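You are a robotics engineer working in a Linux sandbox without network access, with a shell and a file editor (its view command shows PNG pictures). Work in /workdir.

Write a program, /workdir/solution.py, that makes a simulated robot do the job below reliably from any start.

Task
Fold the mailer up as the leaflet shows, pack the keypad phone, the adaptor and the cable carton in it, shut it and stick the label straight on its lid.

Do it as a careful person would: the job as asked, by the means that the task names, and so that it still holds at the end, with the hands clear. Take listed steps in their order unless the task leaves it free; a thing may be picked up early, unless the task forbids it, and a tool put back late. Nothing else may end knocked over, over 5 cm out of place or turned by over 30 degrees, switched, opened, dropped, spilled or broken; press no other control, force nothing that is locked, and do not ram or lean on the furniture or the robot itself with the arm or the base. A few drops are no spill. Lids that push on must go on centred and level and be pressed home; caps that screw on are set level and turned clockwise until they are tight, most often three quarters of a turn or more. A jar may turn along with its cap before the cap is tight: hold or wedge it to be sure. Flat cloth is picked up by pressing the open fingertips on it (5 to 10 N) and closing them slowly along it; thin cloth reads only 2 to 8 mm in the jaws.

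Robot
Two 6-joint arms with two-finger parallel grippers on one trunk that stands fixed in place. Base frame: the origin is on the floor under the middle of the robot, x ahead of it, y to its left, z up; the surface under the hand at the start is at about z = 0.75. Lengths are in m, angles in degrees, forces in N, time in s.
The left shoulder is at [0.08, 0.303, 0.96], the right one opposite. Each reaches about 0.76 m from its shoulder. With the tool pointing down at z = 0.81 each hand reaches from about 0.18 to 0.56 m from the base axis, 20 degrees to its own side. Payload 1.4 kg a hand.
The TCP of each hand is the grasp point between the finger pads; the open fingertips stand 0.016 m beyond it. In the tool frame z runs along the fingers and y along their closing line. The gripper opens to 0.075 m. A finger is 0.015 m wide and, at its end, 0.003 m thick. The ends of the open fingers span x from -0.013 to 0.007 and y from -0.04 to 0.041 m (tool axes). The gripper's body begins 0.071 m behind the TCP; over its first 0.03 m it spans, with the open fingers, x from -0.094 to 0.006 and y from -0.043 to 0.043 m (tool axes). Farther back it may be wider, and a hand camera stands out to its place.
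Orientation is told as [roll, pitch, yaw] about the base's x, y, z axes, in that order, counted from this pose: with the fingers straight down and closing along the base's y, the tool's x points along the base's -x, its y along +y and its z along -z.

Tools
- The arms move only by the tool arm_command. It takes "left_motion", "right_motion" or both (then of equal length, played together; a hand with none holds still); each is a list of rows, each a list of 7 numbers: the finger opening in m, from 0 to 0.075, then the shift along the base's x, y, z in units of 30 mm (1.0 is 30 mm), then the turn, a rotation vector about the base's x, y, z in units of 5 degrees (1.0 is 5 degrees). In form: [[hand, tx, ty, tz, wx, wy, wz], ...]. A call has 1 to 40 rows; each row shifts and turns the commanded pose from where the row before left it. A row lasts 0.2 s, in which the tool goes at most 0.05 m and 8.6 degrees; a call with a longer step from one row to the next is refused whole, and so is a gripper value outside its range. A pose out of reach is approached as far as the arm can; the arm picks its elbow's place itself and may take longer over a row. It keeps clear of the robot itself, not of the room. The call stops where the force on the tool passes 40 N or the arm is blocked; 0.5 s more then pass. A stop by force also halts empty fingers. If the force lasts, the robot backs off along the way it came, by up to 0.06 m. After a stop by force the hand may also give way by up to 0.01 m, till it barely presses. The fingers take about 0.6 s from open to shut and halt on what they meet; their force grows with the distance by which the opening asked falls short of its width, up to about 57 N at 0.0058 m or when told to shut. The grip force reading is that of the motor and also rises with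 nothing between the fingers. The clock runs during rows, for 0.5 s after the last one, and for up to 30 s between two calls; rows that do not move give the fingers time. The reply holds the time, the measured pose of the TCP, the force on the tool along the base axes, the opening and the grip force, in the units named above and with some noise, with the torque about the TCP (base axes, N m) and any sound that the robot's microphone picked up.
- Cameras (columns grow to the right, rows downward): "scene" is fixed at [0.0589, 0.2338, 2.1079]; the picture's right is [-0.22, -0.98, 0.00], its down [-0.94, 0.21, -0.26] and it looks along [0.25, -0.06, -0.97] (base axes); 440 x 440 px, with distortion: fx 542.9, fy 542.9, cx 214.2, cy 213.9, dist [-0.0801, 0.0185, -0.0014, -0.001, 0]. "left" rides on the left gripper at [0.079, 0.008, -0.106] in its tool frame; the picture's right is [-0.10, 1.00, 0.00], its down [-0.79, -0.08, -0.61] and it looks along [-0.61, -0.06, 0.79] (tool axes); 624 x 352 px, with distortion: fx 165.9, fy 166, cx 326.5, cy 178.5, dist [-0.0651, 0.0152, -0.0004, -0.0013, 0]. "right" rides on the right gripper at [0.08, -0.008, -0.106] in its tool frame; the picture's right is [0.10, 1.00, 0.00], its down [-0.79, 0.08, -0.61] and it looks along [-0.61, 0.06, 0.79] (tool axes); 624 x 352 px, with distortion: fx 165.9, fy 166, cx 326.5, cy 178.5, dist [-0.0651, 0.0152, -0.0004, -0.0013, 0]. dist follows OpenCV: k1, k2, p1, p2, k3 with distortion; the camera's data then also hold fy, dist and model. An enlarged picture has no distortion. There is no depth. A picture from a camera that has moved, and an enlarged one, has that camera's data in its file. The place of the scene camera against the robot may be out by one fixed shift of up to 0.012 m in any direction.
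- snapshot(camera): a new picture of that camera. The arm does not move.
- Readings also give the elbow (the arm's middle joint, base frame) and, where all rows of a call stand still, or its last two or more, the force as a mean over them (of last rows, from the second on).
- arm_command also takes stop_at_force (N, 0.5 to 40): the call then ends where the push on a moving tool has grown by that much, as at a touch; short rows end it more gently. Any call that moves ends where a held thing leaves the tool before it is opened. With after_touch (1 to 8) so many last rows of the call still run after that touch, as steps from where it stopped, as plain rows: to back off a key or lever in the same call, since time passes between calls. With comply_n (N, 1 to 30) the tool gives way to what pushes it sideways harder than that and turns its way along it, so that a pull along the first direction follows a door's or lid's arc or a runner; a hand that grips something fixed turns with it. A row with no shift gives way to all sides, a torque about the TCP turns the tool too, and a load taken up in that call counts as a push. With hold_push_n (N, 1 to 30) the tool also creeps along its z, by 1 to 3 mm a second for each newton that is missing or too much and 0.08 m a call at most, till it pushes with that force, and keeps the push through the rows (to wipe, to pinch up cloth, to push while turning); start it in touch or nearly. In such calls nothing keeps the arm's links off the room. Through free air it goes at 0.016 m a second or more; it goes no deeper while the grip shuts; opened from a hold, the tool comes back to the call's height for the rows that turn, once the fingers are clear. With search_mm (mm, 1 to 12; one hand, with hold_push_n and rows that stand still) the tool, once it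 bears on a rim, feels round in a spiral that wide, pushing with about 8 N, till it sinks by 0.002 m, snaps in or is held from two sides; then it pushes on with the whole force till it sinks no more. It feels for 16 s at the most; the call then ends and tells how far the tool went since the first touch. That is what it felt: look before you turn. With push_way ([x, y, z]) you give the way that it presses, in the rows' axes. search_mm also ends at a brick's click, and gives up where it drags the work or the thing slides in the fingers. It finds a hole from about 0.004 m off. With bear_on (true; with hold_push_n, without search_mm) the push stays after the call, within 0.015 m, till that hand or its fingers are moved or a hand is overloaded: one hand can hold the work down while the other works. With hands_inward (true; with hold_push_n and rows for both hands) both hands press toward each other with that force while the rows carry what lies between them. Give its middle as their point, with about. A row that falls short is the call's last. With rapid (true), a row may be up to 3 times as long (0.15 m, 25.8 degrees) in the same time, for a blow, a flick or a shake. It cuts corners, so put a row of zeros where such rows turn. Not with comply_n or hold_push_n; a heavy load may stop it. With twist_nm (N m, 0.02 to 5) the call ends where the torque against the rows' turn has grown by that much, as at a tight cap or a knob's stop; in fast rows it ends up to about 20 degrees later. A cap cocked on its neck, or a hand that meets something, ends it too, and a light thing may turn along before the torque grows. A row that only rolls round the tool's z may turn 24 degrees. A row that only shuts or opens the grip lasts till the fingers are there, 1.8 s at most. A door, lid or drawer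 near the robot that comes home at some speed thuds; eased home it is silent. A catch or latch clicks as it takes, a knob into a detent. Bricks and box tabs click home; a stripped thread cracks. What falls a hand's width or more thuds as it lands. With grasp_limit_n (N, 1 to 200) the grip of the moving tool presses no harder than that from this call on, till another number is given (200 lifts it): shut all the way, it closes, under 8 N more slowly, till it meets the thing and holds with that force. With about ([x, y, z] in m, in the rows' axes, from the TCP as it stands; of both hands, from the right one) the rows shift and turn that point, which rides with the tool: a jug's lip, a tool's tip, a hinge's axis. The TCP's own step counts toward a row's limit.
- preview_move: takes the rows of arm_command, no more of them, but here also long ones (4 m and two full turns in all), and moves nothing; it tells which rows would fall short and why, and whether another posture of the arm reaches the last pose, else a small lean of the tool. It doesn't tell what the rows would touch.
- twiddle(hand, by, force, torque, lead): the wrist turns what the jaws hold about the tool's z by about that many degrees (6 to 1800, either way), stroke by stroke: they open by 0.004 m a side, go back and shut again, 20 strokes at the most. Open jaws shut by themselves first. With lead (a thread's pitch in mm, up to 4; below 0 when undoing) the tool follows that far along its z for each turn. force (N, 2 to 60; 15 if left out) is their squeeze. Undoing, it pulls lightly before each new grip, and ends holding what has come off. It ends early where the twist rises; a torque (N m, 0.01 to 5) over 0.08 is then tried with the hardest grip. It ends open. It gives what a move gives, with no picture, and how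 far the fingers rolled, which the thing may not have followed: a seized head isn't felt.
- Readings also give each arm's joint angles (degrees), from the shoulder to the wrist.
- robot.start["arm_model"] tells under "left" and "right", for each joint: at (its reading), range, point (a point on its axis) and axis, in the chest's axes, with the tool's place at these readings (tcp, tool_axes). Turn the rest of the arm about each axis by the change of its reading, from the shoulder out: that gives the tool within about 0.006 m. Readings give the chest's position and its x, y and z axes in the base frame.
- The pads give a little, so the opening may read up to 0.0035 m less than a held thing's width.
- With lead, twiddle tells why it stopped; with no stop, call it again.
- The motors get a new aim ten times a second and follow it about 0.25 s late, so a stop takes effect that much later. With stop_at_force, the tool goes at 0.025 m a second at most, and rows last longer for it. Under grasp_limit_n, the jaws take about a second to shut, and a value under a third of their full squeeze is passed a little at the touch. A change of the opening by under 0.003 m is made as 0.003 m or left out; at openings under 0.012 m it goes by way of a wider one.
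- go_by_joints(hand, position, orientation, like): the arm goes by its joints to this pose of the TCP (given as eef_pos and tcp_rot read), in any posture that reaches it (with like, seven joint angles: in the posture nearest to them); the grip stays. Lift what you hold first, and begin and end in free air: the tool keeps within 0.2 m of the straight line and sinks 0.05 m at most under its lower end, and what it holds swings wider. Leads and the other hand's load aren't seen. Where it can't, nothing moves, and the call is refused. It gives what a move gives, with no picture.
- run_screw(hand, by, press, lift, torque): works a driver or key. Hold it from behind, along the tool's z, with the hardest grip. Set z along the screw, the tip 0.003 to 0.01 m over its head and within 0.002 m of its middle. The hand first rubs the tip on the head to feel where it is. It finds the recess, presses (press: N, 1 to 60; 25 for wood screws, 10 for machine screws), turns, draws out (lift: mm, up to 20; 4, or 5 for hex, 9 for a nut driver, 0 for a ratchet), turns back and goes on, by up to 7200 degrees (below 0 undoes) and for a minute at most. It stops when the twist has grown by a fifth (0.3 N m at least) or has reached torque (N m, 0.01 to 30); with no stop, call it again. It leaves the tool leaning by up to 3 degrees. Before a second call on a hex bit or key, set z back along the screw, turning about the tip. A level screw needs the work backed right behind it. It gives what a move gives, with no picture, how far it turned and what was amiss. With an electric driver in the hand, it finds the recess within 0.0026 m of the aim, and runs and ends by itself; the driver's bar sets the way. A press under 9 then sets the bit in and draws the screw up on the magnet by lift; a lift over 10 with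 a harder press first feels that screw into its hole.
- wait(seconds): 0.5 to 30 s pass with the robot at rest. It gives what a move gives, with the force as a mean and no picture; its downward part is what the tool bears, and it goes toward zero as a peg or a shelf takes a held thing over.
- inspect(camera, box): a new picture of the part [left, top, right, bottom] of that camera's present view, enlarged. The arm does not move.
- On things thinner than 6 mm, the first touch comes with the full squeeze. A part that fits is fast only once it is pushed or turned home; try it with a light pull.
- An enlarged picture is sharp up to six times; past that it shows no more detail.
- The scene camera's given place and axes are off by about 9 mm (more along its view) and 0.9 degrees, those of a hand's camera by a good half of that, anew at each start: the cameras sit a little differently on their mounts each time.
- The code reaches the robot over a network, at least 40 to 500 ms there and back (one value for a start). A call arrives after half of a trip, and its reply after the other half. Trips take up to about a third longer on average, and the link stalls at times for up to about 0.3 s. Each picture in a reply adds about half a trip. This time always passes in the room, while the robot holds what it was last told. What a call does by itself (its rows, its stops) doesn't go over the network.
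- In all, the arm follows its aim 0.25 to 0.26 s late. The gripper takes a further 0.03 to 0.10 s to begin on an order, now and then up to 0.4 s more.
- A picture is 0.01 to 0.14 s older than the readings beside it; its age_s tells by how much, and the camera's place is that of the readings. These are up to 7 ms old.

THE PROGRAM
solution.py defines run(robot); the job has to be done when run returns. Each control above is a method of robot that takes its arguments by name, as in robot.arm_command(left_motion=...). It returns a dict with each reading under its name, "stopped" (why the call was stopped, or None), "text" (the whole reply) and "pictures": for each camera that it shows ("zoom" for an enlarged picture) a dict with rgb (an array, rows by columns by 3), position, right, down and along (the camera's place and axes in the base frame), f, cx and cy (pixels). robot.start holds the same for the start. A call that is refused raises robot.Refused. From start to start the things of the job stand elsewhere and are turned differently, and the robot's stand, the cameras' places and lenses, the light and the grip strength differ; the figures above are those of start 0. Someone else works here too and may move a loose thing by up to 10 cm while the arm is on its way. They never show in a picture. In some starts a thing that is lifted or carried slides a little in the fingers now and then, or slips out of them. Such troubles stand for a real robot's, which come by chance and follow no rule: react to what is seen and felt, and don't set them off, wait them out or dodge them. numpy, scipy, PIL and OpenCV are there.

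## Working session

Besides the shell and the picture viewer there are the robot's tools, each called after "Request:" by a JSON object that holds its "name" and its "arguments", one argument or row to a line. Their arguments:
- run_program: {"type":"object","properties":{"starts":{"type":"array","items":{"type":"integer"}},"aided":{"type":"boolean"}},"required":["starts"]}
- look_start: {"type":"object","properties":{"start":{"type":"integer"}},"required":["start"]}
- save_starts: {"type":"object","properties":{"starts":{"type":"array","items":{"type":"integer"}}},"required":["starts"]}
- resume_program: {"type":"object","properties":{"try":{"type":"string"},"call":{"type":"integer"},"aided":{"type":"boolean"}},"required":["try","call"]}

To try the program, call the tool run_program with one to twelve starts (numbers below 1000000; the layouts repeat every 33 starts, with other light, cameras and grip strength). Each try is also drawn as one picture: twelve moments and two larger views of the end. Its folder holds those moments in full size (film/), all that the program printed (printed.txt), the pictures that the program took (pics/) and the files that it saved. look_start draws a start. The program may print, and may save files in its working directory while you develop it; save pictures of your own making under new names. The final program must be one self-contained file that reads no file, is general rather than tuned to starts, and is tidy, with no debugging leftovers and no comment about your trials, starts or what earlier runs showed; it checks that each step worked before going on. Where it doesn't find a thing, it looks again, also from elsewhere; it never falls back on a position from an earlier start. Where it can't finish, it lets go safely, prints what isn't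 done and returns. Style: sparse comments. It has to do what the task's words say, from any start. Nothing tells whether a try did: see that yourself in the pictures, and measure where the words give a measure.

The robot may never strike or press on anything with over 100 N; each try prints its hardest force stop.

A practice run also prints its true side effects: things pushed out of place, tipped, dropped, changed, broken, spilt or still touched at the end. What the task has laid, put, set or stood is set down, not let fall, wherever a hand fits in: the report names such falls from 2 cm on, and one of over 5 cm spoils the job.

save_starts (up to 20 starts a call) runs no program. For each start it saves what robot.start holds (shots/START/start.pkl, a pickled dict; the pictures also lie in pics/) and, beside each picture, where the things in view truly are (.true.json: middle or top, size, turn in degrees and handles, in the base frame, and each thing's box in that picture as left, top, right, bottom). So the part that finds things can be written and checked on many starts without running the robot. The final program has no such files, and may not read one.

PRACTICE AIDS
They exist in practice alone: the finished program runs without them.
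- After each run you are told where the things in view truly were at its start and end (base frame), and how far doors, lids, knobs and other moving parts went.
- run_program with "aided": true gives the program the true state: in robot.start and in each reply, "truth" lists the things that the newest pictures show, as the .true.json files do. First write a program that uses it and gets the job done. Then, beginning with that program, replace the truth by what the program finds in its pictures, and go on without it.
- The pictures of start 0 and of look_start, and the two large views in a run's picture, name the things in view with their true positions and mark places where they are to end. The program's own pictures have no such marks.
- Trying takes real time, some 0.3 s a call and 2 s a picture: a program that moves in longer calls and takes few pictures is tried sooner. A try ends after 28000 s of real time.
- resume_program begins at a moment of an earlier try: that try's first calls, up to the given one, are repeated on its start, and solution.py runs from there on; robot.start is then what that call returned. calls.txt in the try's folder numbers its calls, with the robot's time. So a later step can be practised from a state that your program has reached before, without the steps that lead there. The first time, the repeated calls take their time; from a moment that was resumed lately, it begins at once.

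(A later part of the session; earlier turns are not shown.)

```bash
cd /workdir; for s in 151 134 152 187 118; do echo "== $s"; grep -E "TRIAL|   CL " runs/104_start$s/log.txt | cut -c1-150 | head -60; done
```

```text
== 151
   TRIAL 1.5 0 t=614
   CL pinch seen 74.6 true 73.4 fw 85.4 done 0.5 drag 0.0 g 5.6 w 2.9 [11.8 93.2 21.2] [-2. -0.  2.]
   CL look seen 74.6 true 73.4 fw 85.4 done 0.5 drag 0.0 g 5.6 w 2.9 [11.8 93.2 21.2] [-2. -0.  2.]
   CL look seen 78.9 true 77.8 fw 85.5 done 4.1 drag 2.0 g 5.3 w 2.9 [ 7.3 91.5 17.1] [ 2. -1.  4.]
   CL look seen 83.5 true 82.4 fw 85.5 done 6.6 drag 2.0 g 4.9 w 2.9 [ 5.5 91.  13.4] [2. 0. 4.]
   CL look seen 83.5 true 82.5 fw 85.6 done 6.7 drag 2.0 g 5.3 w 2.9 [ 5.4 90.9 13.3] [1. 1. 5.]
   CL look seen 86.3 true 85.8 fw 85.7 done 7.9 drag 3.5 g 6.5 w 3.1 [ 3.9 90.6 11.9] [5. 1. 1.]
   CL unload seen 86.3 true 85.9 fw 85.6 done 7.5 drag 3.5 g 5.2 w 2.9 [ 5.4 93.7 11.5] [-2.  1. -0.]
   CL end seen 86.3 true 85.9 fw 85.6 done 9.4 drag 3.5 g 58.9 w 2.2 [ 3.2 94.2  9.3] [-4.  1. 18.]
   TRIAL 3 0 t=657
   CL pinch seen 74.3 true 73.6 fw 85.6 done -0.4 drag 0.0 g 8.1 w 2.9 [13.1 91.9 22. ] [-1. -1.  2.]
   CL look seen 74.3 true 73.6 fw 85.6 done -0.4 drag 0.0 g 8.1 w 2.9 [13.1 91.9 22. ] [-1. -1.  2.]
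   CL look seen 78.1 true 77.1 fw 85.6 done 2.5 drag 2.0 g 5.6 w 2.9 [ 9. 91. 19.] [1. 0. 1.]
   CL look seen 81.8 true 80.9 fw 85.6 done 4.6 drag 2.0 g 5.5 w 2.9 [ 7.6 90.5 15.9] [1. 1. 4.]
   CL look seen 81.8 true 81.2 fw 85.7 done 4.7 drag 2.0 g 5.7 w 2.9 [ 7.5 90.2 15.7] [ 1. -1.  5.]
   CL look seen 82.4 true 81.5 fw 85.7 done 5.5 drag 3.5 g 6.3 w 2.9 [ 6.3 89.9 15.1] [3. 0. 4.]
   CL look seen 90.4 true 89.5 fw 85.7 done 10.6 drag 5.0 g 6.5 w 3.1 [ 0.9 92.3  8.6] [ 4. -1.  4.]
   CL look seen 90.4 true 89.0 fw 85.6 done 7.3 drag -2.0 g 6.6 w 3.1 [ 6.  93.3 11.5] [-1.  0. -5.]
   CL look seen 83.2 true 82.5 fw 85.3 done 2.7 drag -3.5 g 6.4 w 2.9 [11.3 91.5 16.9] [-2.  1.  1.]
   CL look seen 82.6 true 82.0 fw 85.3 done 4.7 drag 2.0 g 6.3 w 2.9 [ 8.1 89.8 15.3] [ 3. -1.  2.]
   CL unload seen 82.6 true 82.6 fw 85.4 done 3.7 drag 3.5 g 5.9 w 2.9 [10.1 91.8 15.9] [ 1. -0.  0.]
   CL end seen 82.6 true 82.6 fw 85.4 done 6.1 drag 3.5 g 59.1 w 2.2 [ 7.  92.9 13.3] [ 1.  1. 12.]
   TRIAL 6 0 t=716
   CL pinch seen 74.2 true 73.4 fw 85.5 done 1.3 drag 0.0 g 9.2 w 2.6 [10.3 91.6 20.7] [-0. -0.  2.]
   CL look seen 74.2 true 73.4 fw 85.5 done 1.3 drag 0.0 g 9.2 w 2.6 [10.3 91.6 20.7] [-0. -0.  2.]
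   CL look seen 76.2 true 75.6 fw 85.5 done 3.3 drag 2.0 g 9.5 w 2.9 [ 7.6 89.1 18.6] [ 0. -1.  6.]
   CL look seen 76.8 true 76.4 fw 85.7 done 4.3 drag 3.5 g 10.2 w 2.9 [ 6.3 87.7 17.4] [ 2. -0.  8.]
   CL look seen 78.4 true 77.8 fw 85.7 done 5.6 drag 5.0 g 10.3 w 2.9 [ 4.8 88.8 16. ] [3. 0. 7.]
   CL look seen 80.6 true 80.2 fw 85.9 done 7.3 drag 6.5 g 10.4 w 3.1 [ 3.1 89.2 13.7] [4. 2. 8.]
   CL look seen 85.2 true 84.7 fw 86.0 done 10.1 drag 8.0 g 10.1 w 3.1 [ 0.7 90.7  9.8] [ 3.  1. 10.]
   CL unload seen 85.2 true 86.2 fw 86.0 done 7.8 drag 8.0 g 10.0 w 2.9 [ 5.6 92.5 10.9] [-0.  2. -0.]
   CL end seen 85.2 true 86.2 fw 86.0 done 10.1 drag 8.0 g 59.6 w 2.2 [ 2.4 93.2  8.4] [-0. -1. 15.]
   TRIAL 6 6 t=762
   CL pinch seen 73.8 true 73.4 fw 85.6 done 0.9 drag 0.0 g 9.2 w 2.6 [10.7 93.4 21. ] [-1. -0.  1.]
   CL look seen 73.8 true 73.4 fw 85.6 done 0.9 drag 0.0 g 9.2 w 2.6 [10.7 93.4 21. ] [-1. -0.  1.]
   CL look seen 76.6 true 76.0 fw 84.8 done 3.3 drag 2.0 g 9.2 w 2.9 [ 7.6 91.3 18.4] [ 1. -1.  4.]
   CL look seen 80.3 true 79.9 fw 84.7 done 5.4 drag 2.0 g 9.9 w 2.9 [ 6.2 91.5 15.2] [ 2. -1.  3.]
   CL look seen 84.1 true 83.6 fw 84.9 done 7.8 drag 2.0 g 4.9 w 2.9 [ 4.9 91.2 11.4] [2. 0. 1.]
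   CL look seen 84.7 true 84.2 fw 85.0 done 8.9 drag 2.0 g 5.4 w 2.9 [ 3.7 92.  10. ] [2. 0. 0.]
   CL unload seen 84.7 true 84.3 fw 85.1 done 8.3 drag 2.0 g 4.7 w 2.9 [ 4.8 92.3 10.3] [ 1.  1. -1.]
   CL end seen 84.7 true 84.3 fw 85.1 done 10.4 drag 2.0 g 58.8 w 2.2 [ 2.1 92.3  8.1] [ 2.  0. 14.]
== 134
   TRIAL 6 6 t=542
   CL pinch seen 73.6 true 72.7 fw 84.6 done 1.3 drag 0.0 g 8.1 w 2.9 [10.2 92.5 20.6] [-0. -1.  2.]
   CL look seen 73.0 true 72.7 fw 84.6 done 1.3 drag 0.0 g 8.1 w 2.9 [10.2 92.5 20.6] [-0. -1.  2.]
   CL look seen 77.3 true 77.1 fw 85.0 done 4.9 drag 2.0 g 7.9 w 2.9 [ 6.7 90.6 16. ] [1. 0. 3.]
   CL look seen 80.7 true 80.6 fw 85.0 done 6.8 drag 2.0 g 8.5 w 2.9 [ 5.6 89.9 12.9] [ 2. -1.  3.]
   CL look seen 84.1 true 83.8 fw 84.9 done 8.6 drag 2.0 g 8.6 w 2.9 [ 4.7 90.3  9.9] [ 2. -0.  1.]
   CL look seen 86.7 true 86.3 fw 85.1 done 10.0 drag 2.0 g 8.7 w 2.9 [ 3.8 90.7  7.7] [ 2. -0. -0.]
   CL unload seen 86.7 true 86.4 fw 85.2 done 9.3 drag 2.0 g 8.7 w 2.9 [ 4.8 91.2  8.3] [-0.  1. -0.]
   CL end seen 86.7 true 86.4 fw 85.2 done 11.8 drag 2.0 g 53.3 w 2.2 [ 1.9 92.5  5.4] [ 1.  1. 14.]
   TRIAL 1.5 0 t=588
   CL pinch seen 73.5 true 73.1 fw 85.5 done 2.1 drag 0.0 g 5.6 w 2.9 [10.6 93.6 18.7] [-1. -2.  3.]
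   CL look seen 73.5 true 73.1 fw 85.5 done 2.1 drag 0.0 g 5.6 w 2.9 [10.6 93.6 18.7] [-1. -2.  3.]
   CL look seen 75.5 true 74.9 fw 85.6 done 4.3 drag 2.0 g 5.4 w 2.9 [ 7.5 90.6 16.6] [ 0. -0.  4.]
   CL look seen 82.5 true 82.1 fw 85.7 done 8.6 drag 3.5 g 4.9 w 2.9 [ 3.6 91.  10.6] [2. 0. 2.]
   CL look seen 83.9 true 83.6 fw 85.7 done 9.7 drag 3.5 g 3.8 w 2.9 [ 2.8 89.7  8.9] [3. 1. 4.]
   CL look seen 84.5 true 84.3 fw 85.8 done 10.0 drag 3.5 g 4.4 w 2.9 [ 2.7 89.8  8.5] [3. 1. 3.]
   CL look seen 85.9 true 85.7 fw 85.8 done 12.3 drag 5.0 g 3.6 w 2.9 [ 0.1 90.5  5.8] [5. 0. 6.]
   CL unload seen 85.9 true 85.7 fw 85.8 done 10.1 drag 5.0 g 4.5 w 2.9 [ 3.1 91.9  7.9] [ 0. -0. -0.]
   CL end seen 85.9 true 85.7 fw 85.8 done 12.3 drag 5.0 g 53.1 w 2.2 [ 1.3 93.3  4.9] [ 1. -1. 14.]
   TRIAL 3 0 t=632
   CL pinch seen 73.5 true 73.1 fw 85.7 done 0.3 drag 0.0 g 6.8 w 2.9 [12.6 93.8 20.9] [-1. -1.  1.]
   CL look seen 73.5 true 73.1 fw 85.7 done 0.3 drag 0.0 g 6.8 w 2.9 [12.6 93.8 20.9] [-1. -1.  1.]
   CL look seen 80.2 true 80.1 fw 85.8 done 5.4 drag 2.0 g 5.2 w 2.9 [ 6.8 91.6 14.9] [1. 0. 3.]
   CL look seen 82.2 true 81.9 fw 85.9 done 6.5 drag 2.0 g 5.3 w 2.9 [ 6.2 90.5 13.1] [ 1. -0.  4.]
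   CL look seen 82.2 true 82.1 fw 85.9 done 6.5 drag 2.0 g 5.6 w 2.9 [ 6.2 90.5 13. ] [1. 1. 4.]
   CL look seen 87.3 true 86.9 fw 85.9 done 9.8 drag 3.5 g 6.0 w 2.9 [ 2.9 91.   8.6] [ 3. -1.  4.]
   CL unload seen 87.3 true 87.0 fw 85.9 done 8.3 drag 3.5 g 5.3 w 2.9 [ 5.2 91.7 10. ] [-0.  1. -0.]
   CL end seen 87.3 true 87.1 fw 85.9 done 10.7 drag 3.5 g 52.5 w 2.2 [ 2.9 94.   6.8] [ 0. -1. 14.]
   TRIAL 6 0 t=674
   CL pinch seen 72.9 true 72.9 fw 85.8 done 1.0 drag 0.0 g 7.7 w 2.9 [10.6 91.6 21.1] [0. 0. 2.]
   CL look seen 72.9 true 72.9 fw 85.8 done 1.0 drag 0.0 g 7.7 w 2.9 [10.6 91.6 21.1] [0. 0. 2.]
   CL look seen 73.5 true 73.4 fw 85.8 done 2.6 drag 2.0 g 8.1 w 2.9 [ 7.9 87.9 19.7] [-1.  2.  5.]
   CL look seen 74.1 true 74.2 fw 85.8 done 3.5 drag 3.5 g 8.5 w 2.9 [ 7.  87.8 18.6] [1. 0. 8.]
   CL look seen 79.5 true 79.5 fw 85.9 done 7.3 drag 5.0 g 7.9 w 2.9 [ 2.9 90.4 13.8] [3. 0. 8.]
   CL look seen 82.9 true 82.9 fw 86.0 done 8.9 drag 5.0 g 8.4 w 2.9 [ 2.4 89.5 11. ] [ 2. -1.  7.]
   CL look seen 84.3 true 84.3 fw 86.0 done 9.6 drag 5.0 g 8.5 w 2.9 [ 2.1 89.9  9.8] [2. 1. 6.]
   CL look seen 85.5 true 85.1 fw 86.0 done 9.8 drag 5.0 g 7.6 w 2.9 [ 1.9 89.8  9.5] [ 3. -1.  6.]
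   CL unload seen 85.5 true 85.2 fw 85.9 done 8.2 drag 5.0 g 7.7 w 2.9 [ 4.6 92.  10.7] [-2.  1.  1.]
   CL end seen 85.5 true 85.2 fw 85.9 done 10.7 drag 5.0 g 52.9 w 2.2 [ 1.6 92.6  7.8] [-2.  1. 16.]
   TRIAL 6 6 t=720
   CL pinch seen 72.9 true 73.1 fw 85.7 done 1.8 drag 0.0 g 8.5 w 2.9 [10.4 92.4 19.5] [ 0. -1.  2.]
   CL look seen 72.9 true 73.1 fw 85.7 done 1.8 drag 0.0 g 8.5 w 2.9 [10.4 92.4 19.5] [ 0. -1.  2.]
   CL look seen 76.6 true 76.4 fw 85.1 done 4.6 drag 2.0 g 9.7 w 2.9 [ 7.2 89.9 16.1] [ 2. -0.  2.]
   CL look seen 80.3 true 80.2 fw 84.9 done 6.7 drag 2.0 g 9.4 w 2.9 [ 5.9 90.1 12.8] [ 1. -0.  4.]
   CL look seen 83.7 true 83.7 fw 85.1 done 8.4 drag 2.0 g 9.4 w 2.9 [ 5.2 90.3  9.8] [ 2. -0.  2.]
   CL look seen 85.9 true 85.8 fw 84.7 done 9.6 drag 2.0 g 9.5 w 2.9 [ 4.6 90.3  7.9] [ 3. -0. -0.]
   CL unload seen 85.9 true 85.9 fw 84.8 done 8.9 drag 2.0 g 9.0 w 2.9 [ 6.1 91.2  8.2] [-0.  1. -0.]
   CL end seen 85.9 true 85.9 fw 84.9 done 11.1 drag 2.0 g 52.8 w 2.2 [ 3.5 92.3  5.6] [ 2. -1. 14.]
   TRIAL 1.5 0 t=768
   CL pinch seen 72.7 true 73.0 fw 85.2 done 0.5 drag 0.0 g 25.4 w 2.5 [12.1 92.6 20.9] [-1. -0. -0.]
   CL pinch seen 72.7 true 73.0 fw 85.2 done 0.5 drag 0.0 g 25.2 w 2.5 [12.2 92.6 20.9] [-0.  0.  0.]
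   CL pinch seen 72.7 true 73.0 fw 85.2 done 0.4 drag 0.0 g 4.9 w 2.9 [12.2 92.7 21. ] [-2.  1.  0.]
   CL look seen 72.7 true 73.0 fw 85.2 done 0.4 drag 0.0 g 4.9 w 2.9 [12.2 92.7 21. ] [-2.  1.  0.]
   CL look seen 76.7 true 76.6 fw 85.2 done 3.7 drag 2.0 g 5.0 w 2.9 [ 8.1 91.7 17.4] [2. 0. 2.]
   CL look seen 78.7 true 78.9 fw 85.3 done 5.2 drag 2.0 g 4.4 w 2.9 [ 7.1 91.  15.1] [0. 2. 4.]
   CL look seen 85.9 true 85.8 fw 85.3 done 9.4 drag 3.5 g 6.0 w 3.2 [ 3.5 92.6  9. ] [2. 1. 4.]
== 152
   TRIAL 3 0 t=327
   CL pinch seen 76.0 true 75.4 fw 86.2 done 0.8 drag 0.0 g 7.1 w 3.0 [10.8 93.1 21.3] [-0.  0.  0.]
   CL look seen 76.0 true 75.4 fw 86.2 done 0.8 drag 0.0 g 7.1 w 3.0 [10.8 93.1 21.3] [-0.  0.  0.]
   CL look seen 80.9 true 80.2 fw 86.3 done 4.5 drag 2.0 g 6.8 w 3.0 [ 6.8 91.9 16.7] [ 2. -0.  3.]
   CL look seen 80.9 true 80.8 fw 86.3 done 4.8 drag 2.0 g 7.1 w 3.0 [ 6.6 91.7 16.2] [ 1. -0.  5.]
   CL look seen 81.5 true 81.2 fw 86.4 done 5.7 drag 3.5 g 6.7 w 3.0 [ 5.8 90.7 15.1] [ 2. -0.  5.]
   CL look seen 85.5 true 85.3 fw 86.6 done 8.8 drag 5.0 g 5.0 w 3.0 [ 2.7 91.2 10.8] [4. 0. 4.]
   CL unload seen 85.5 true 86.5 fw 86.6 done 7.2 drag 5.0 g 4.7 w 3.0 [ 5.3 94.3 12.3] [-1.  0. -0.]
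   CL end seen 85.5 true 86.5 fw 86.6 done 10.4 drag 5.0 g 51.2 w 2.2 [ 1.5 94.6  8.5] [-0. -1. 14.]
   TRIAL 6 0 t=365
   CL pinch seen 75.9 true 75.4 fw 86.5 done -0.6 drag 0.0 g 7.9 w 3.0 [12.9 92.4 22.5] [0. 1. 2.]
   CL look seen 75.9 true 75.4 fw 86.5 done -0.6 drag 0.0 g 7.9 w 3.0 [12.9 92.4 22.5] [0. 1. 2.]
   CL look seen 78.5 true 78.5 fw 86.5 done 2.1 drag 2.0 g 6.5 w 3.0 [ 9.5 91.7 19.6] [2. 1. 2.]
   CL look seen 82.3 true 82.0 fw 86.5 done 4.1 drag 2.0 g 6.6 w 3.0 [ 7.8 91.8 16.7] [1. 1. 3.]
   CL look seen 82.3 true 82.2 fw 86.5 done 4.3 drag 2.0 g 5.7 w 3.0 [ 7.7 91.8 16.5] [2. 1. 3.]
   CL look seen 87.6 true 87.5 fw 86.5 done 7.6 drag 3.5 g 6.7 w 3.0 [ 4.5 91.8 12. ] [2. 1. 4.]
   CL look seen 87.6 true 87.5 fw 86.6 done 4.8 drag -2.0 g 6.4 w 3.0 [ 8.1 95.2 15. ] [-2. -0. -6.]
   CL look seen 72.4 true 72.5 fw 86.3 done -4.9 drag -3.5 g 6.4 w 3.0 [19.4 92.9 26.5] [-2.  0. -3.]
   CL look seen 71.8 true 72.0 fw 86.3 done -2.6 drag 2.0 g 6.3 w 3.0 [16.  91.6 24.3] [1. 1. 1.]
   CL look seen 80.4 true 80.5 fw 86.4 done 2.9 drag 3.5 g 6.7 w 3.0 [ 9.4 91.6 18. ] [ 3. -0.  1.]
   CL unload seen 80.4 true 84.0 fw 86.5 done 3.4 drag 3.5 g 7.0 w 3.0 [ 9.7 93.1 16.7] [-2.  0. -2.]
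   CL end seen 80.4 true 84.1 fw 86.5 done 6.6 drag 3.5 g 51.2 w 2.2 [ 5.9 93.6 13.1] [ 3. -1. 12.]
   TRIAL 6 6 t=421
   CL pinch seen 75.8 true 75.4 fw 86.6 done -0.5 drag 0.0 g 7.9 w 3.0 [11.7 92.2 23.4] [-1. -0.  2.]
   CL look seen 75.8 true 75.4 fw 86.6 done -0.5 drag 0.0 g 7.9 w 3.0 [11.7 92.2 23.4] [-1. -0.  2.]
   CL look seen 79.2 true 79.3 fw 86.3 done 2.5 drag 2.0 g 7.8 w 2.6 [ 8.  91.7 19.8] [1. 1. 3.]
   CL look seen 82.2 true 82.1 fw 86.3 done 4.3 drag 2.0 g 7.9 w 3.0 [ 6.7 91.7 17.3] [ 2. -0.  3.]
   CL look seen 83.6 true 83.2 fw 85.7 done 5.0 drag 2.0 g 8.2 w 3.0 [ 6.1 91.5 16.3] [2. 0. 4.]
   CL look seen 85.0 true 84.6 fw 85.7 done 5.5 drag 2.0 g 9.1 w 3.0 [ 5.9 91.5 15.3] [2. 0. 1.]
   CL unload seen 85.0 true 84.7 fw 85.8 done 4.3 drag 2.0 g 8.3 w 3.0 [ 8.  94.4 16.1] [-1.  0. -1.]
   CL end seen 85.0 true 84.7 fw 85.8 done 7.6 drag 2.0 g 51.3 w 2.2 [ 3.6 92.9 12.8] [ 2. -1. 12.]
   TRIAL 1.5 0 t=465
   CL pinch seen 75.4 true 75.6 fw 86.3 done 0.4 drag 0.0 g 5.3 w 3.0 [12.  93.  21.2] [-2.  0.  2.]
   CL look seen 75.4 true 75.6 fw 86.3 done 0.4 drag 0.0 g 5.3 w 3.0 [12.  93.  21.2] [-2.  0.  2.]
   CL look seen 80.1 true 80.3 fw 86.4 done 4.0 drag 2.0 g 4.1 w 3.0 [ 7.7 91.8 17. ] [ 2. -1.  1.]
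   CL look seen 83.9 true 83.9 fw 86.4 done 6.1 drag 2.0 g 4.3 w 3.0 [ 6.2 92.3 13.7] [1. 1. 4.]
   CL look seen 84.5 true 84.0 fw 86.4 done 6.1 drag 2.0 g 4.5 w 3.0 [ 6.2 92.1 13.7] [1. 0. 4.]
   CL look seen 85.1 true 84.6 fw 86.5 done 7.0 drag 3.5 g 4.1 w 3.0 [ 5.2 91.8 12.7] [3. 0. 5.]
   CL unload seen 85.1 true 84.8 fw 86.5 done 5.6 drag 3.5 g 4.4 w 3.0 [ 7.3 93.6 14.1] [-0.  0.  0.]
   CL end seen 85.1 true 84.8 fw 86.5 done 8.6 drag 3.5 g 51.2 w 2.2 [ 4.  94.5 10.4] [ 2. -1. 13.]
   TRIAL 3 0 t=504
   CL pinch seen 75.5 true 75.4 fw 86.7 done -0.3 drag 0.0 g 5.7 w 3.0 [13.3 92.5 21.7] [-0.  0.  1.]
   CL look seen 75.5 true 75.4 fw 86.7 done -0.3 drag 0.0 g 5.7 w 3.0 [13.3 92.5 21.7] [-0.  0.  1.]
   CL look seen 79.5 true 79.4 fw 86.7 done 3.0 drag 2.0 g 5.5 w 3.0 [ 9.6 91.5 17.6] [ 1. -1.  3.]
   CL look seen 84.1 true 84.1 fw 86.7 done 5.4 drag 2.0 g 6.0 w 3.0 [ 7.5 91.6 14.2] [ 2. -0.  3.]
   CL look seen 84.1 true 84.2 fw 86.8 done 5.5 drag 2.0 g 6.0 w 3.0 [ 7.4 91.5 14.1] [ 1. -0.  3.]
   CL look seen 84.7 true 84.5 fw 86.8 done 6.1 drag 3.5 g 5.8 w 3.0 [ 6.8 90.7 13.4] [ 4. -1.  4.]
   CL unload seen 84.7 true 84.6 fw 86.8 done 4.6 drag 3.5 g 5.9 w 3.0 [ 8.5 92.5 15.1] [-0. -0. -0.]
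   CL end seen 84.7 true 84.5 fw 86.8 done 7.8 drag 3.5 g 50.8 w 2.2 [ 5.1 93.5 11.1] [ 0.  0. 13.]
   TRIAL 6 0 t=546
   CL pinch seen 75.7 true 75.5 fw 86.7 done -0.6 drag 0.0 g 7.7 w 3.0 [12.8 92.1 22.7] [-0.  1.  0.]
   CL look seen 75.7 true 75.5 fw 86.7 done -0.6 drag 0.0 g 7.7 w 3.0 [12.8 92.1 22.7] [-0.  1.  0.]
   CL look seen 78.9 true 78.8 fw 86.7 done 2.5 drag 2.0 g 7.3 w 3.0 [ 9.3 91.6 19. ] [-0.  0.  3.]
   CL look seen 81.5 true 81.7 fw 86.7 done 4.0 drag 2.0 g 7.2 w 3.0 [ 8.1 91.4 16.7] [ 1. -0.  2.]
   CL look seen 82.9 true 82.9 fw 86.7 done 4.6 drag 2.0 g 7.1 w 3.0 [ 7.5 91.6 15.9] [2. 1. 2.]
   CL look seen 87.3 true 87.3 fw 86.7 done 7.6 drag 3.5 g 7.8 w 3.0 [ 4.5 91.3 12. ] [ 2. -1.  4.]
   CL unload seen 87.3 true 87.3 fw 86.8 done 5.7 drag 3.5 g 7.4 w 3.0 [ 6.9 92.9 14.1] [ 2. -0.  0.]
   CL end seen 87.3 true 87.3 fw 86.8 done 9.1 drag 3.5 g 50.3 w 2.2 [ 3.3 94.   9.9] [ 2. -1. 13.]
   TRIAL 6 6 t=589
   CL pinch seen 75.3 true 75.4 fw 86.7 done 0.6 drag 0.0 g 8.8 w 2.6 [12.5 93.2 20.4] [-2.  1.  2.]
== 187
   TRIAL 1.5 0 t=469
   CL pinch seen 76.6 true 76.3 fw 86.5 done 0.5 drag 0.0 g 5.7 w 2.8 [11.2 93.1 21.6] [-2.  1.  2.]
   CL look seen 76.6 true 76.3 fw 86.5 done 0.5 drag 0.0 g 5.7 w 2.8 [11.2 93.1 21.6] [-2.  1.  2.]
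   CL look seen 80.4 true 80.0 fw 86.5 done 3.6 drag 2.0 g 4.8 w 2.8 [ 7.4 92.2 18. ] [2. 0. 4.]
   CL look seen 81.8 true 81.8 fw 86.6 done 4.7 drag 2.0 g 4.7 w 2.8 [ 6.7 90.4 16.4] [ 1. -0.  4.]
   CL look seen 83.2 true 82.7 fw 86.7 done 5.7 drag 3.5 g 5.3 w 2.8 [ 5.6 90.8 15.2] [2. 0. 3.]
   CL look seen 83.8 true 83.2 fw 86.8 done 6.0 drag 3.5 g 4.6 w 2.8 [ 5.2 91.  14.8] [3. 0. 4.]
   CL look seen 89.8 true 89.5 fw 87.0 done 10.7 drag 5.0 g 5.1 w 3.1 [ 0.5 92.8  8.8] [ 5. -1.  4.]
   CL look seen 89.8 true 89.2 fw 86.8 done 7.0 drag -2.0 g 5.3 w 2.8 [ 6.1 94.6 12.1] [-2.  2. -2.]
   CL look seen 87.3 true 86.8 fw 85.9 done 4.2 drag -3.5 g 5.2 w 2.8 [ 9.4 94.6 15.4] [-0.  0. -6.]
   CL unload seen 87.3 true 86.2 fw 85.9 done 6.5 drag -3.5 g 4.6 w 2.8 [ 6.5 92.9 12.8] [ 1. -0.  0.]
   CL end seen 87.3 true 86.2 fw 85.9 done 9.3 drag -3.5 g 56.0 w 2.2 [ 3.5 93.   9.4] [ 1.  0. 15.]
   TRIAL 3 0 t=531
   CL pinch seen 76.7 true 76.6 fw 86.8 done -0.5 drag 0.0 g 7.8 w 2.8 [13.2 93.  22.1] [-1.  0.  2.]
   CL look seen 76.7 true 76.6 fw 86.8 done -0.5 drag 0.0 g 7.8 w 2.8 [13.2 93.  22.1] [-1.  0.  2.]
   CL look seen 81.8 true 81.5 fw 86.8 done 3.5 drag 2.0 g 4.8 w 2.8 [ 8.7 92.4 17.3] [0. 1. 1.]
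   CL look seen 83.2 true 83.0 fw 86.9 done 4.5 drag 2.0 g 5.0 w 2.8 [ 8.2 91.9 15.7] [ 1. -0.  5.]
   CL look seen 83.2 true 83.1 fw 86.9 done 4.5 drag 2.0 g 4.9 w 2.8 [ 8.2 91.8 15.7] [2. 1. 4.]
   CL look seen 89.8 true 89.6 fw 87.0 done 8.5 drag 3.5 g 5.4 w 2.8 [ 4.1 92.4 10.6] [2. 1. 3.]
   CL look seen 89.8 true 89.5 fw 87.0 done 5.7 drag -2.0 g 4.8 w 2.8 [ 7.8 95.4 13.3] [-1.  0. -5.]
   CL look seen 86.4 true 86.2 fw 86.2 done 2.3 drag -3.5 g 5.6 w 3.1 [11.9 93.8 17.2] [-0. -0. -5.]
   CL unload seen 86.4 true 85.4 fw 86.2 done 4.3 drag -3.5 g 4.7 w 2.8 [10.1 92.9 14.5] [0. 1. 1.]
   CL end seen 86.4 true 85.4 fw 86.3 done 7.0 drag -3.5 g 56.1 w 2.2 [ 6.7 92.7 11.5] [ 2. -1. 12.]
   TRIAL 6 0 t=594
   CL pinch seen 76.2 true 76.4 fw 86.8 done 1.0 drag 0.0 g 27.1 w 2.5 [10.7 93.5 20.9] [-2.  1.  0.]
   CL pinch seen 76.2 true 76.4 fw 86.8 done 0.9 drag 0.0 g 27.5 w 2.5 [10.8 93.6 20.9] [-1. -0.  0.]
   CL pinch seen 76.2 true 76.4 fw 86.9 done 0.8 drag 0.0 g 7.5 w 2.8 [11.  93.6 21. ] [-2.  1.  2.]
   CL look seen 76.2 true 76.4 fw 86.9 done 0.8 drag 0.0 g 7.5 w 2.8 [11.  93.6 21. ] [-2.  1.  2.]
   CL look seen 77.6 true 77.4 fw 86.9 done 2.6 drag 2.0 g 7.8 w 2.8 [ 8.9 89.6 18.9] [-0.  1.  5.]
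   CL look seen 83.5 true 83.7 fw 87.1 done 6.5 drag 3.5 g 8.5 w 2.8 [ 5.3 91.2 13.8] [ 3. -1.  6.]
   CL look seen 84.1 true 84.0 fw 87.2 done 6.7 drag 3.5 g 7.8 w 2.8 [ 5.1 90.3 13.4] [2. 0. 5.]
   CL look seen 84.7 true 84.6 fw 87.3 done 7.7 drag 5.0 g 7.9 w 2.8 [ 3.9 90.3 12.4] [ 4. -1.  6.]
   CL unload seen 84.7 true 84.9 fw 87.3 done 5.5 drag 5.0 g 8.0 w 2.8 [ 6.9 92.5 14.5] [-1.  1.  1.]
   CL end seen 84.7 true 84.8 fw 87.3 done 8.5 drag 5.0 g 55.8 w 2.2 [ 4.1 93.4 10.5] [ 2. -1. 15.]
   TRIAL 6 6 t=658
   CL pinch seen 76.3 true 76.2 fw 87.1 done 1.3 drag 0.0 g 27.7 w 2.5 [11.1 93.  19.9] [-2.  1.  1.]
   CL pinch seen 76.3 true 76.2 fw 87.1 done 1.3 drag 0.0 g 28.3 w 2.5 [11.2 93.  19.9] [-2.  1.  1.]
   CL pinch seen 76.3 true 76.2 fw 87.1 done 1.2 drag 0.0 g 7.8 w 2.8 [11.4 93.2 19.9] [-1.  2.  2.]
   CL look seen 76.3 true 76.2 fw 87.1 done 1.2 drag 0.0 g 7.8 w 2.8 [11.4 93.2 19.9] [-1.  2.  2.]
   CL look seen 81.7 true 81.9 fw 85.6 done 5.4 drag 2.0 g 8.1 w 2.8 [ 7.1 92.2 14.6] [ 3. -0.  2.]
   CL look seen 83.7 true 83.6 fw 85.7 done 6.4 drag 2.0 g 7.2 w 2.8 [ 6.6 91.9 12.9] [1. 0. 2.]
   CL look seen 85.7 true 85.6 fw 85.8 done 7.4 drag 2.0 g 8.7 w 2.8 [ 6.  91.9 11.3] [3. 0. 2.]
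   CL unload seen 85.7 true 85.7 fw 85.9 done 6.4 drag 2.0 g 7.7 w 2.8 [ 7.3 93.1 12.3] [-0.  1.  1.]
   CL end seen 85.7 true 85.7 fw 86.0 done 9.6 drag 2.0 g 56.0 w 2.2 [ 4.  93.4  8.2] [ 2. -1. 16.]
   TRIAL 1.5 0 t=725
   CL pinch seen 76.1 true 76.7 fw 86.5 done -0.4 drag 0.0 g 5.9 w 2.8 [13.3 92.8 21.7] [-1.  0.  2.]
   CL look seen 76.1 true 76.7 fw 86.5 done -0.4 drag 0.0 g 5.9 w 2.8 [13.3 92.8 21.7] [-1.  0.  2.]
   CL look seen 80.9 true 81.1 fw 86.5 done 3.3 drag 2.0 g 4.5 w 2.8 [ 9.2 92.6 17.4] [3. 1. 2.]
   CL look seen 86.8 true 86.7 fw 86.6 done 6.4 drag 2.0 g 5.1 w 2.8 [ 6.7 92.9 12.9] [3. 0. 2.]
   CL unload seen 86.8 true 86.7 fw 86.6 done 5.6 drag 2.0 g 4.8 w 2.8 [ 7.6 93.2 13.9] [-0.  1. -0.]
   CL end seen 86.8 true 86.7 fw 86.6 done 8.5 drag 2.0 g 56.1 w 2.2 [ 4.9 94.3  9.8] [ 1. -1. 17.]
   TRIAL 3 0 t=769
   CL pinch seen 76.0 true 76.7 fw 86.6 done -0.1 drag 0.0 g 6.5 w 3.1 [12.7 92.9 21.6] [-2.  1.  2.]
   CL look seen 76.6 true 76.7 fw 86.6 done -0.1 drag 0.0 g 6.5 w 3.1 [12.7 92.9 21.6] [-2.  1.  2.]
   CL look seen 81.8 true 81.7 fw 86.6 done 4.1 drag 2.0 g 6.3 w 2.8 [ 8.  92.7 16.6] [2. 1. 5.]
   CL look seen 83.4 true 83.4 fw 86.6 done 5.0 drag 2.0 g 6.5 w 2.8 [ 7.6 92.  15.1] [0. 1. 5.]
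   CL look seen 83.4 true 83.6 fw 86.7 done 5.1 drag 2.0 g 5.8 w 2.8 [ 7.5 92.  15. ] [1. 2. 4.]
== 118
   TRIAL 6 6 t=584
   CL pinch seen 76.0 true 75.4 fw 85.1 done 0.7 drag 0.0 g 8.9 w 2.9 [11.8 92.2 20.6] [ 0. -1.  1.]
   CL look seen 76.0 true 75.4 fw 85.1 done 0.7 drag 0.0 g 8.9 w 2.9 [11.8 92.2 20.6] [ 0. -1.  1.]
   CL look seen 79.2 true 78.4 fw 84.6 done 3.4 drag 2.0 g 9.3 w 2.9 [ 8.4 91.1 17.7] [2. 0. 4.]
   CL look seen 81.4 true 80.8 fw 84.4 done 4.8 drag 2.0 g 9.8 w 2.9 [ 7.7 90.5 15.5] [2. 0. 3.]
   CL look seen 83.6 true 83.1 fw 84.3 done 5.9 drag 2.0 g 9.3 w 2.9 [ 6.9 90.6 13.7] [ 3. -0.  2.]
   CL look seen 85.2 true 84.7 fw 84.2 done 6.8 drag 2.0 g 10.5 w 2.9 [ 6.3 90.9 12.2] [ 2. -0.  1.]
   CL unload seen 85.2 true 84.8 fw 84.3 done 5.7 drag 2.0 g 9.7 w 2.9 [ 8.7 92.8 12.7] [-0.  0.  0.]
   CL end seen 85.2 true 84.8 fw 84.3 done 8.3 drag 2.0 g 58.7 w 2.2 [ 5.  92.8 10.3] [ 2. -0. 11.]
   TRIAL 1.5 0 t=636
   CL pinch seen 76.0 true 75.3 fw 84.9 done -0.6 drag 0.0 g 6.5 w 2.9 [13.4 91.7 22.2] [-1.  0. -0.]
   CL look seen 75.4 true 75.3 fw 84.9 done -0.6 drag 0.0 g 6.5 w 2.9 [13.4 91.7 22.2] [-1.  0. -0.]
   CL look seen 79.4 true 78.9 fw 84.9 done 2.7 drag 2.0 g 5.3 w 2.9 [ 9.5 91.4 18.4] [ 1. -0.  2.]
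   CL look seen 83.4 true 82.6 fw 85.0 done 4.8 drag 2.0 g 5.2 w 2.9 [ 7.6 90.7 15.4] [ 0. -1.  4.]
   CL look seen 83.4 true 82.7 fw 85.0 done 4.9 drag 2.0 g 5.6 w 2.9 [ 7.5 90.5 15.3] [1. 1. 5.]
   CL look seen 83.4 true 83.2 fw 85.0 done 5.3 drag 3.5 g 6.3 w 2.9 [ 6.7 90.2 15.1] [2. 0. 4.]
   CL look seen 84.6 true 83.9 fw 85.1 done 6.3 drag 5.0 g 6.0 w 2.9 [ 5.7 90.6 13.8] [3. 0. 6.]
   CL look seen 85.2 true 85.0 fw 85.1 done 6.6 drag 5.0 g 6.5 w 2.9 [ 5.4 90.5 13.4] [4. 1. 7.]
   CL unload seen 85.2 true 85.4 fw 85.2 done 5.4 drag 5.0 g 5.5 w 2.9 [ 7.8 92.3 14.1] [-1.  2. -0.]
   CL end seen 85.2 true 85.4 fw 85.2 done 7.4 drag 5.0 g 59.1 w 2.2 [ 5.4 93.8 11.8] [-1.  0. 13.]
   TRIAL 3 0 t=693
   CL pinch seen 75.6 true 75.4 fw 85.1 done 0.9 drag 0.0 g 7.4 w 2.9 [ 9.8 91.2 21.7] [ 0. -0.  2.]
   CL look seen 75.6 true 75.4 fw 85.1 done 0.9 drag 0.0 g 7.4 w 2.9 [ 9.8 91.2 21.7] [ 0. -0.  2.]
   CL look seen 77.0 true 76.5 fw 85.1 done 2.6 drag 2.0 g 5.8 w 2.9 [ 7.6 88.4 20.1] [1. 0. 4.]
   CL look seen 80.4 true 80.2 fw 85.2 done 5.1 drag 3.5 g 5.5 w 2.9 [ 4.8 90.7 16.9] [ 1. -0.  5.]
   CL look seen 82.0 true 81.5 fw 85.3 done 5.9 drag 3.5 g 6.1 w 2.9 [ 4.2 89.8 15.7] [1. 1. 6.]
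   CL look seen 84.0 true 83.7 fw 85.3 done 7.5 drag 5.0 g 6.0 w 2.9 [ 2.7 90.2 13.7] [3. 1. 7.]
   CL look seen 86.0 true 85.5 fw 85.3 done 8.6 drag 5.0 g 6.4 w 2.9 [ 1.7 90.8 12. ] [1. 2. 7.]
   CL unload seen 86.0 true 85.8 fw 85.3 done 7.2 drag 5.0 g 5.6 w 2.9 [ 5.  92.6 12.5] [ 1. -0.  1.]
   CL end seen 86.0 true 85.8 fw 85.3 done 9.4 drag 5.0 g 59.5 w 2.2 [ 2.4 93.6 10. ] [-1.  1. 16.]
   TRIAL 6 0 t=741
   CL pinch seen 75.8 true 75.4 fw 85.2 done 2.0 drag 0.0 g 10.1 w 2.9 [10.  93.9 19.5] [-1.  0.  1.]
   CL look seen 75.8 true 75.4 fw 85.3 done 2.0 drag 0.0 g 10.1 w 2.9 [10.  93.9 19.5] [-1.  0.  1.]
   CL look seen 77.0 true 76.5 fw 85.3 done 3.6 drag 2.0 g 10.3 w 2.9 [ 7.5 90.2 18. ] [ 1. -0.  6.]
   CL look seen 77.0 true 76.8 fw 85.4 done 4.3 drag 3.5 g 10.2 w 2.9 [ 6.8 89.9 17.1] [ 1. -1. 10.]
   CL look seen 86.7 true 86.3 fw 85.5 done 10.4 drag 5.0 g 5.7 w 2.9 [ 1.1 93.   8.8] [4. 1. 4.]
   CL unload seen 86.7 true 86.6 fw 85.5 done 8.8 drag 5.0 g 5.8 w 2.9 [ 3.8 92.9 10.1] [ 2. -2. -0.]
   CL end seen 86.7 true 86.6 fw 85.5 done 10.6 drag 5.0 g 59.1 w 2.2 [ 1.9 94.6  7.8] [ 1. -1. 14.]
   TRIAL 6 6 t=786
   CL pinch seen 75.3 true 75.3 fw 85.3 done 1.4 drag 0.0 g 9.9 w 2.9 [10.7 92.2 20. ] [-1.  2.  0.]
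   CL look seen 75.3 true 75.3 fw 85.3 done 1.4 drag 0.0 g 9.9 w 2.9 [10.7 92.2 20. ] [-1.  2.  0.]
```

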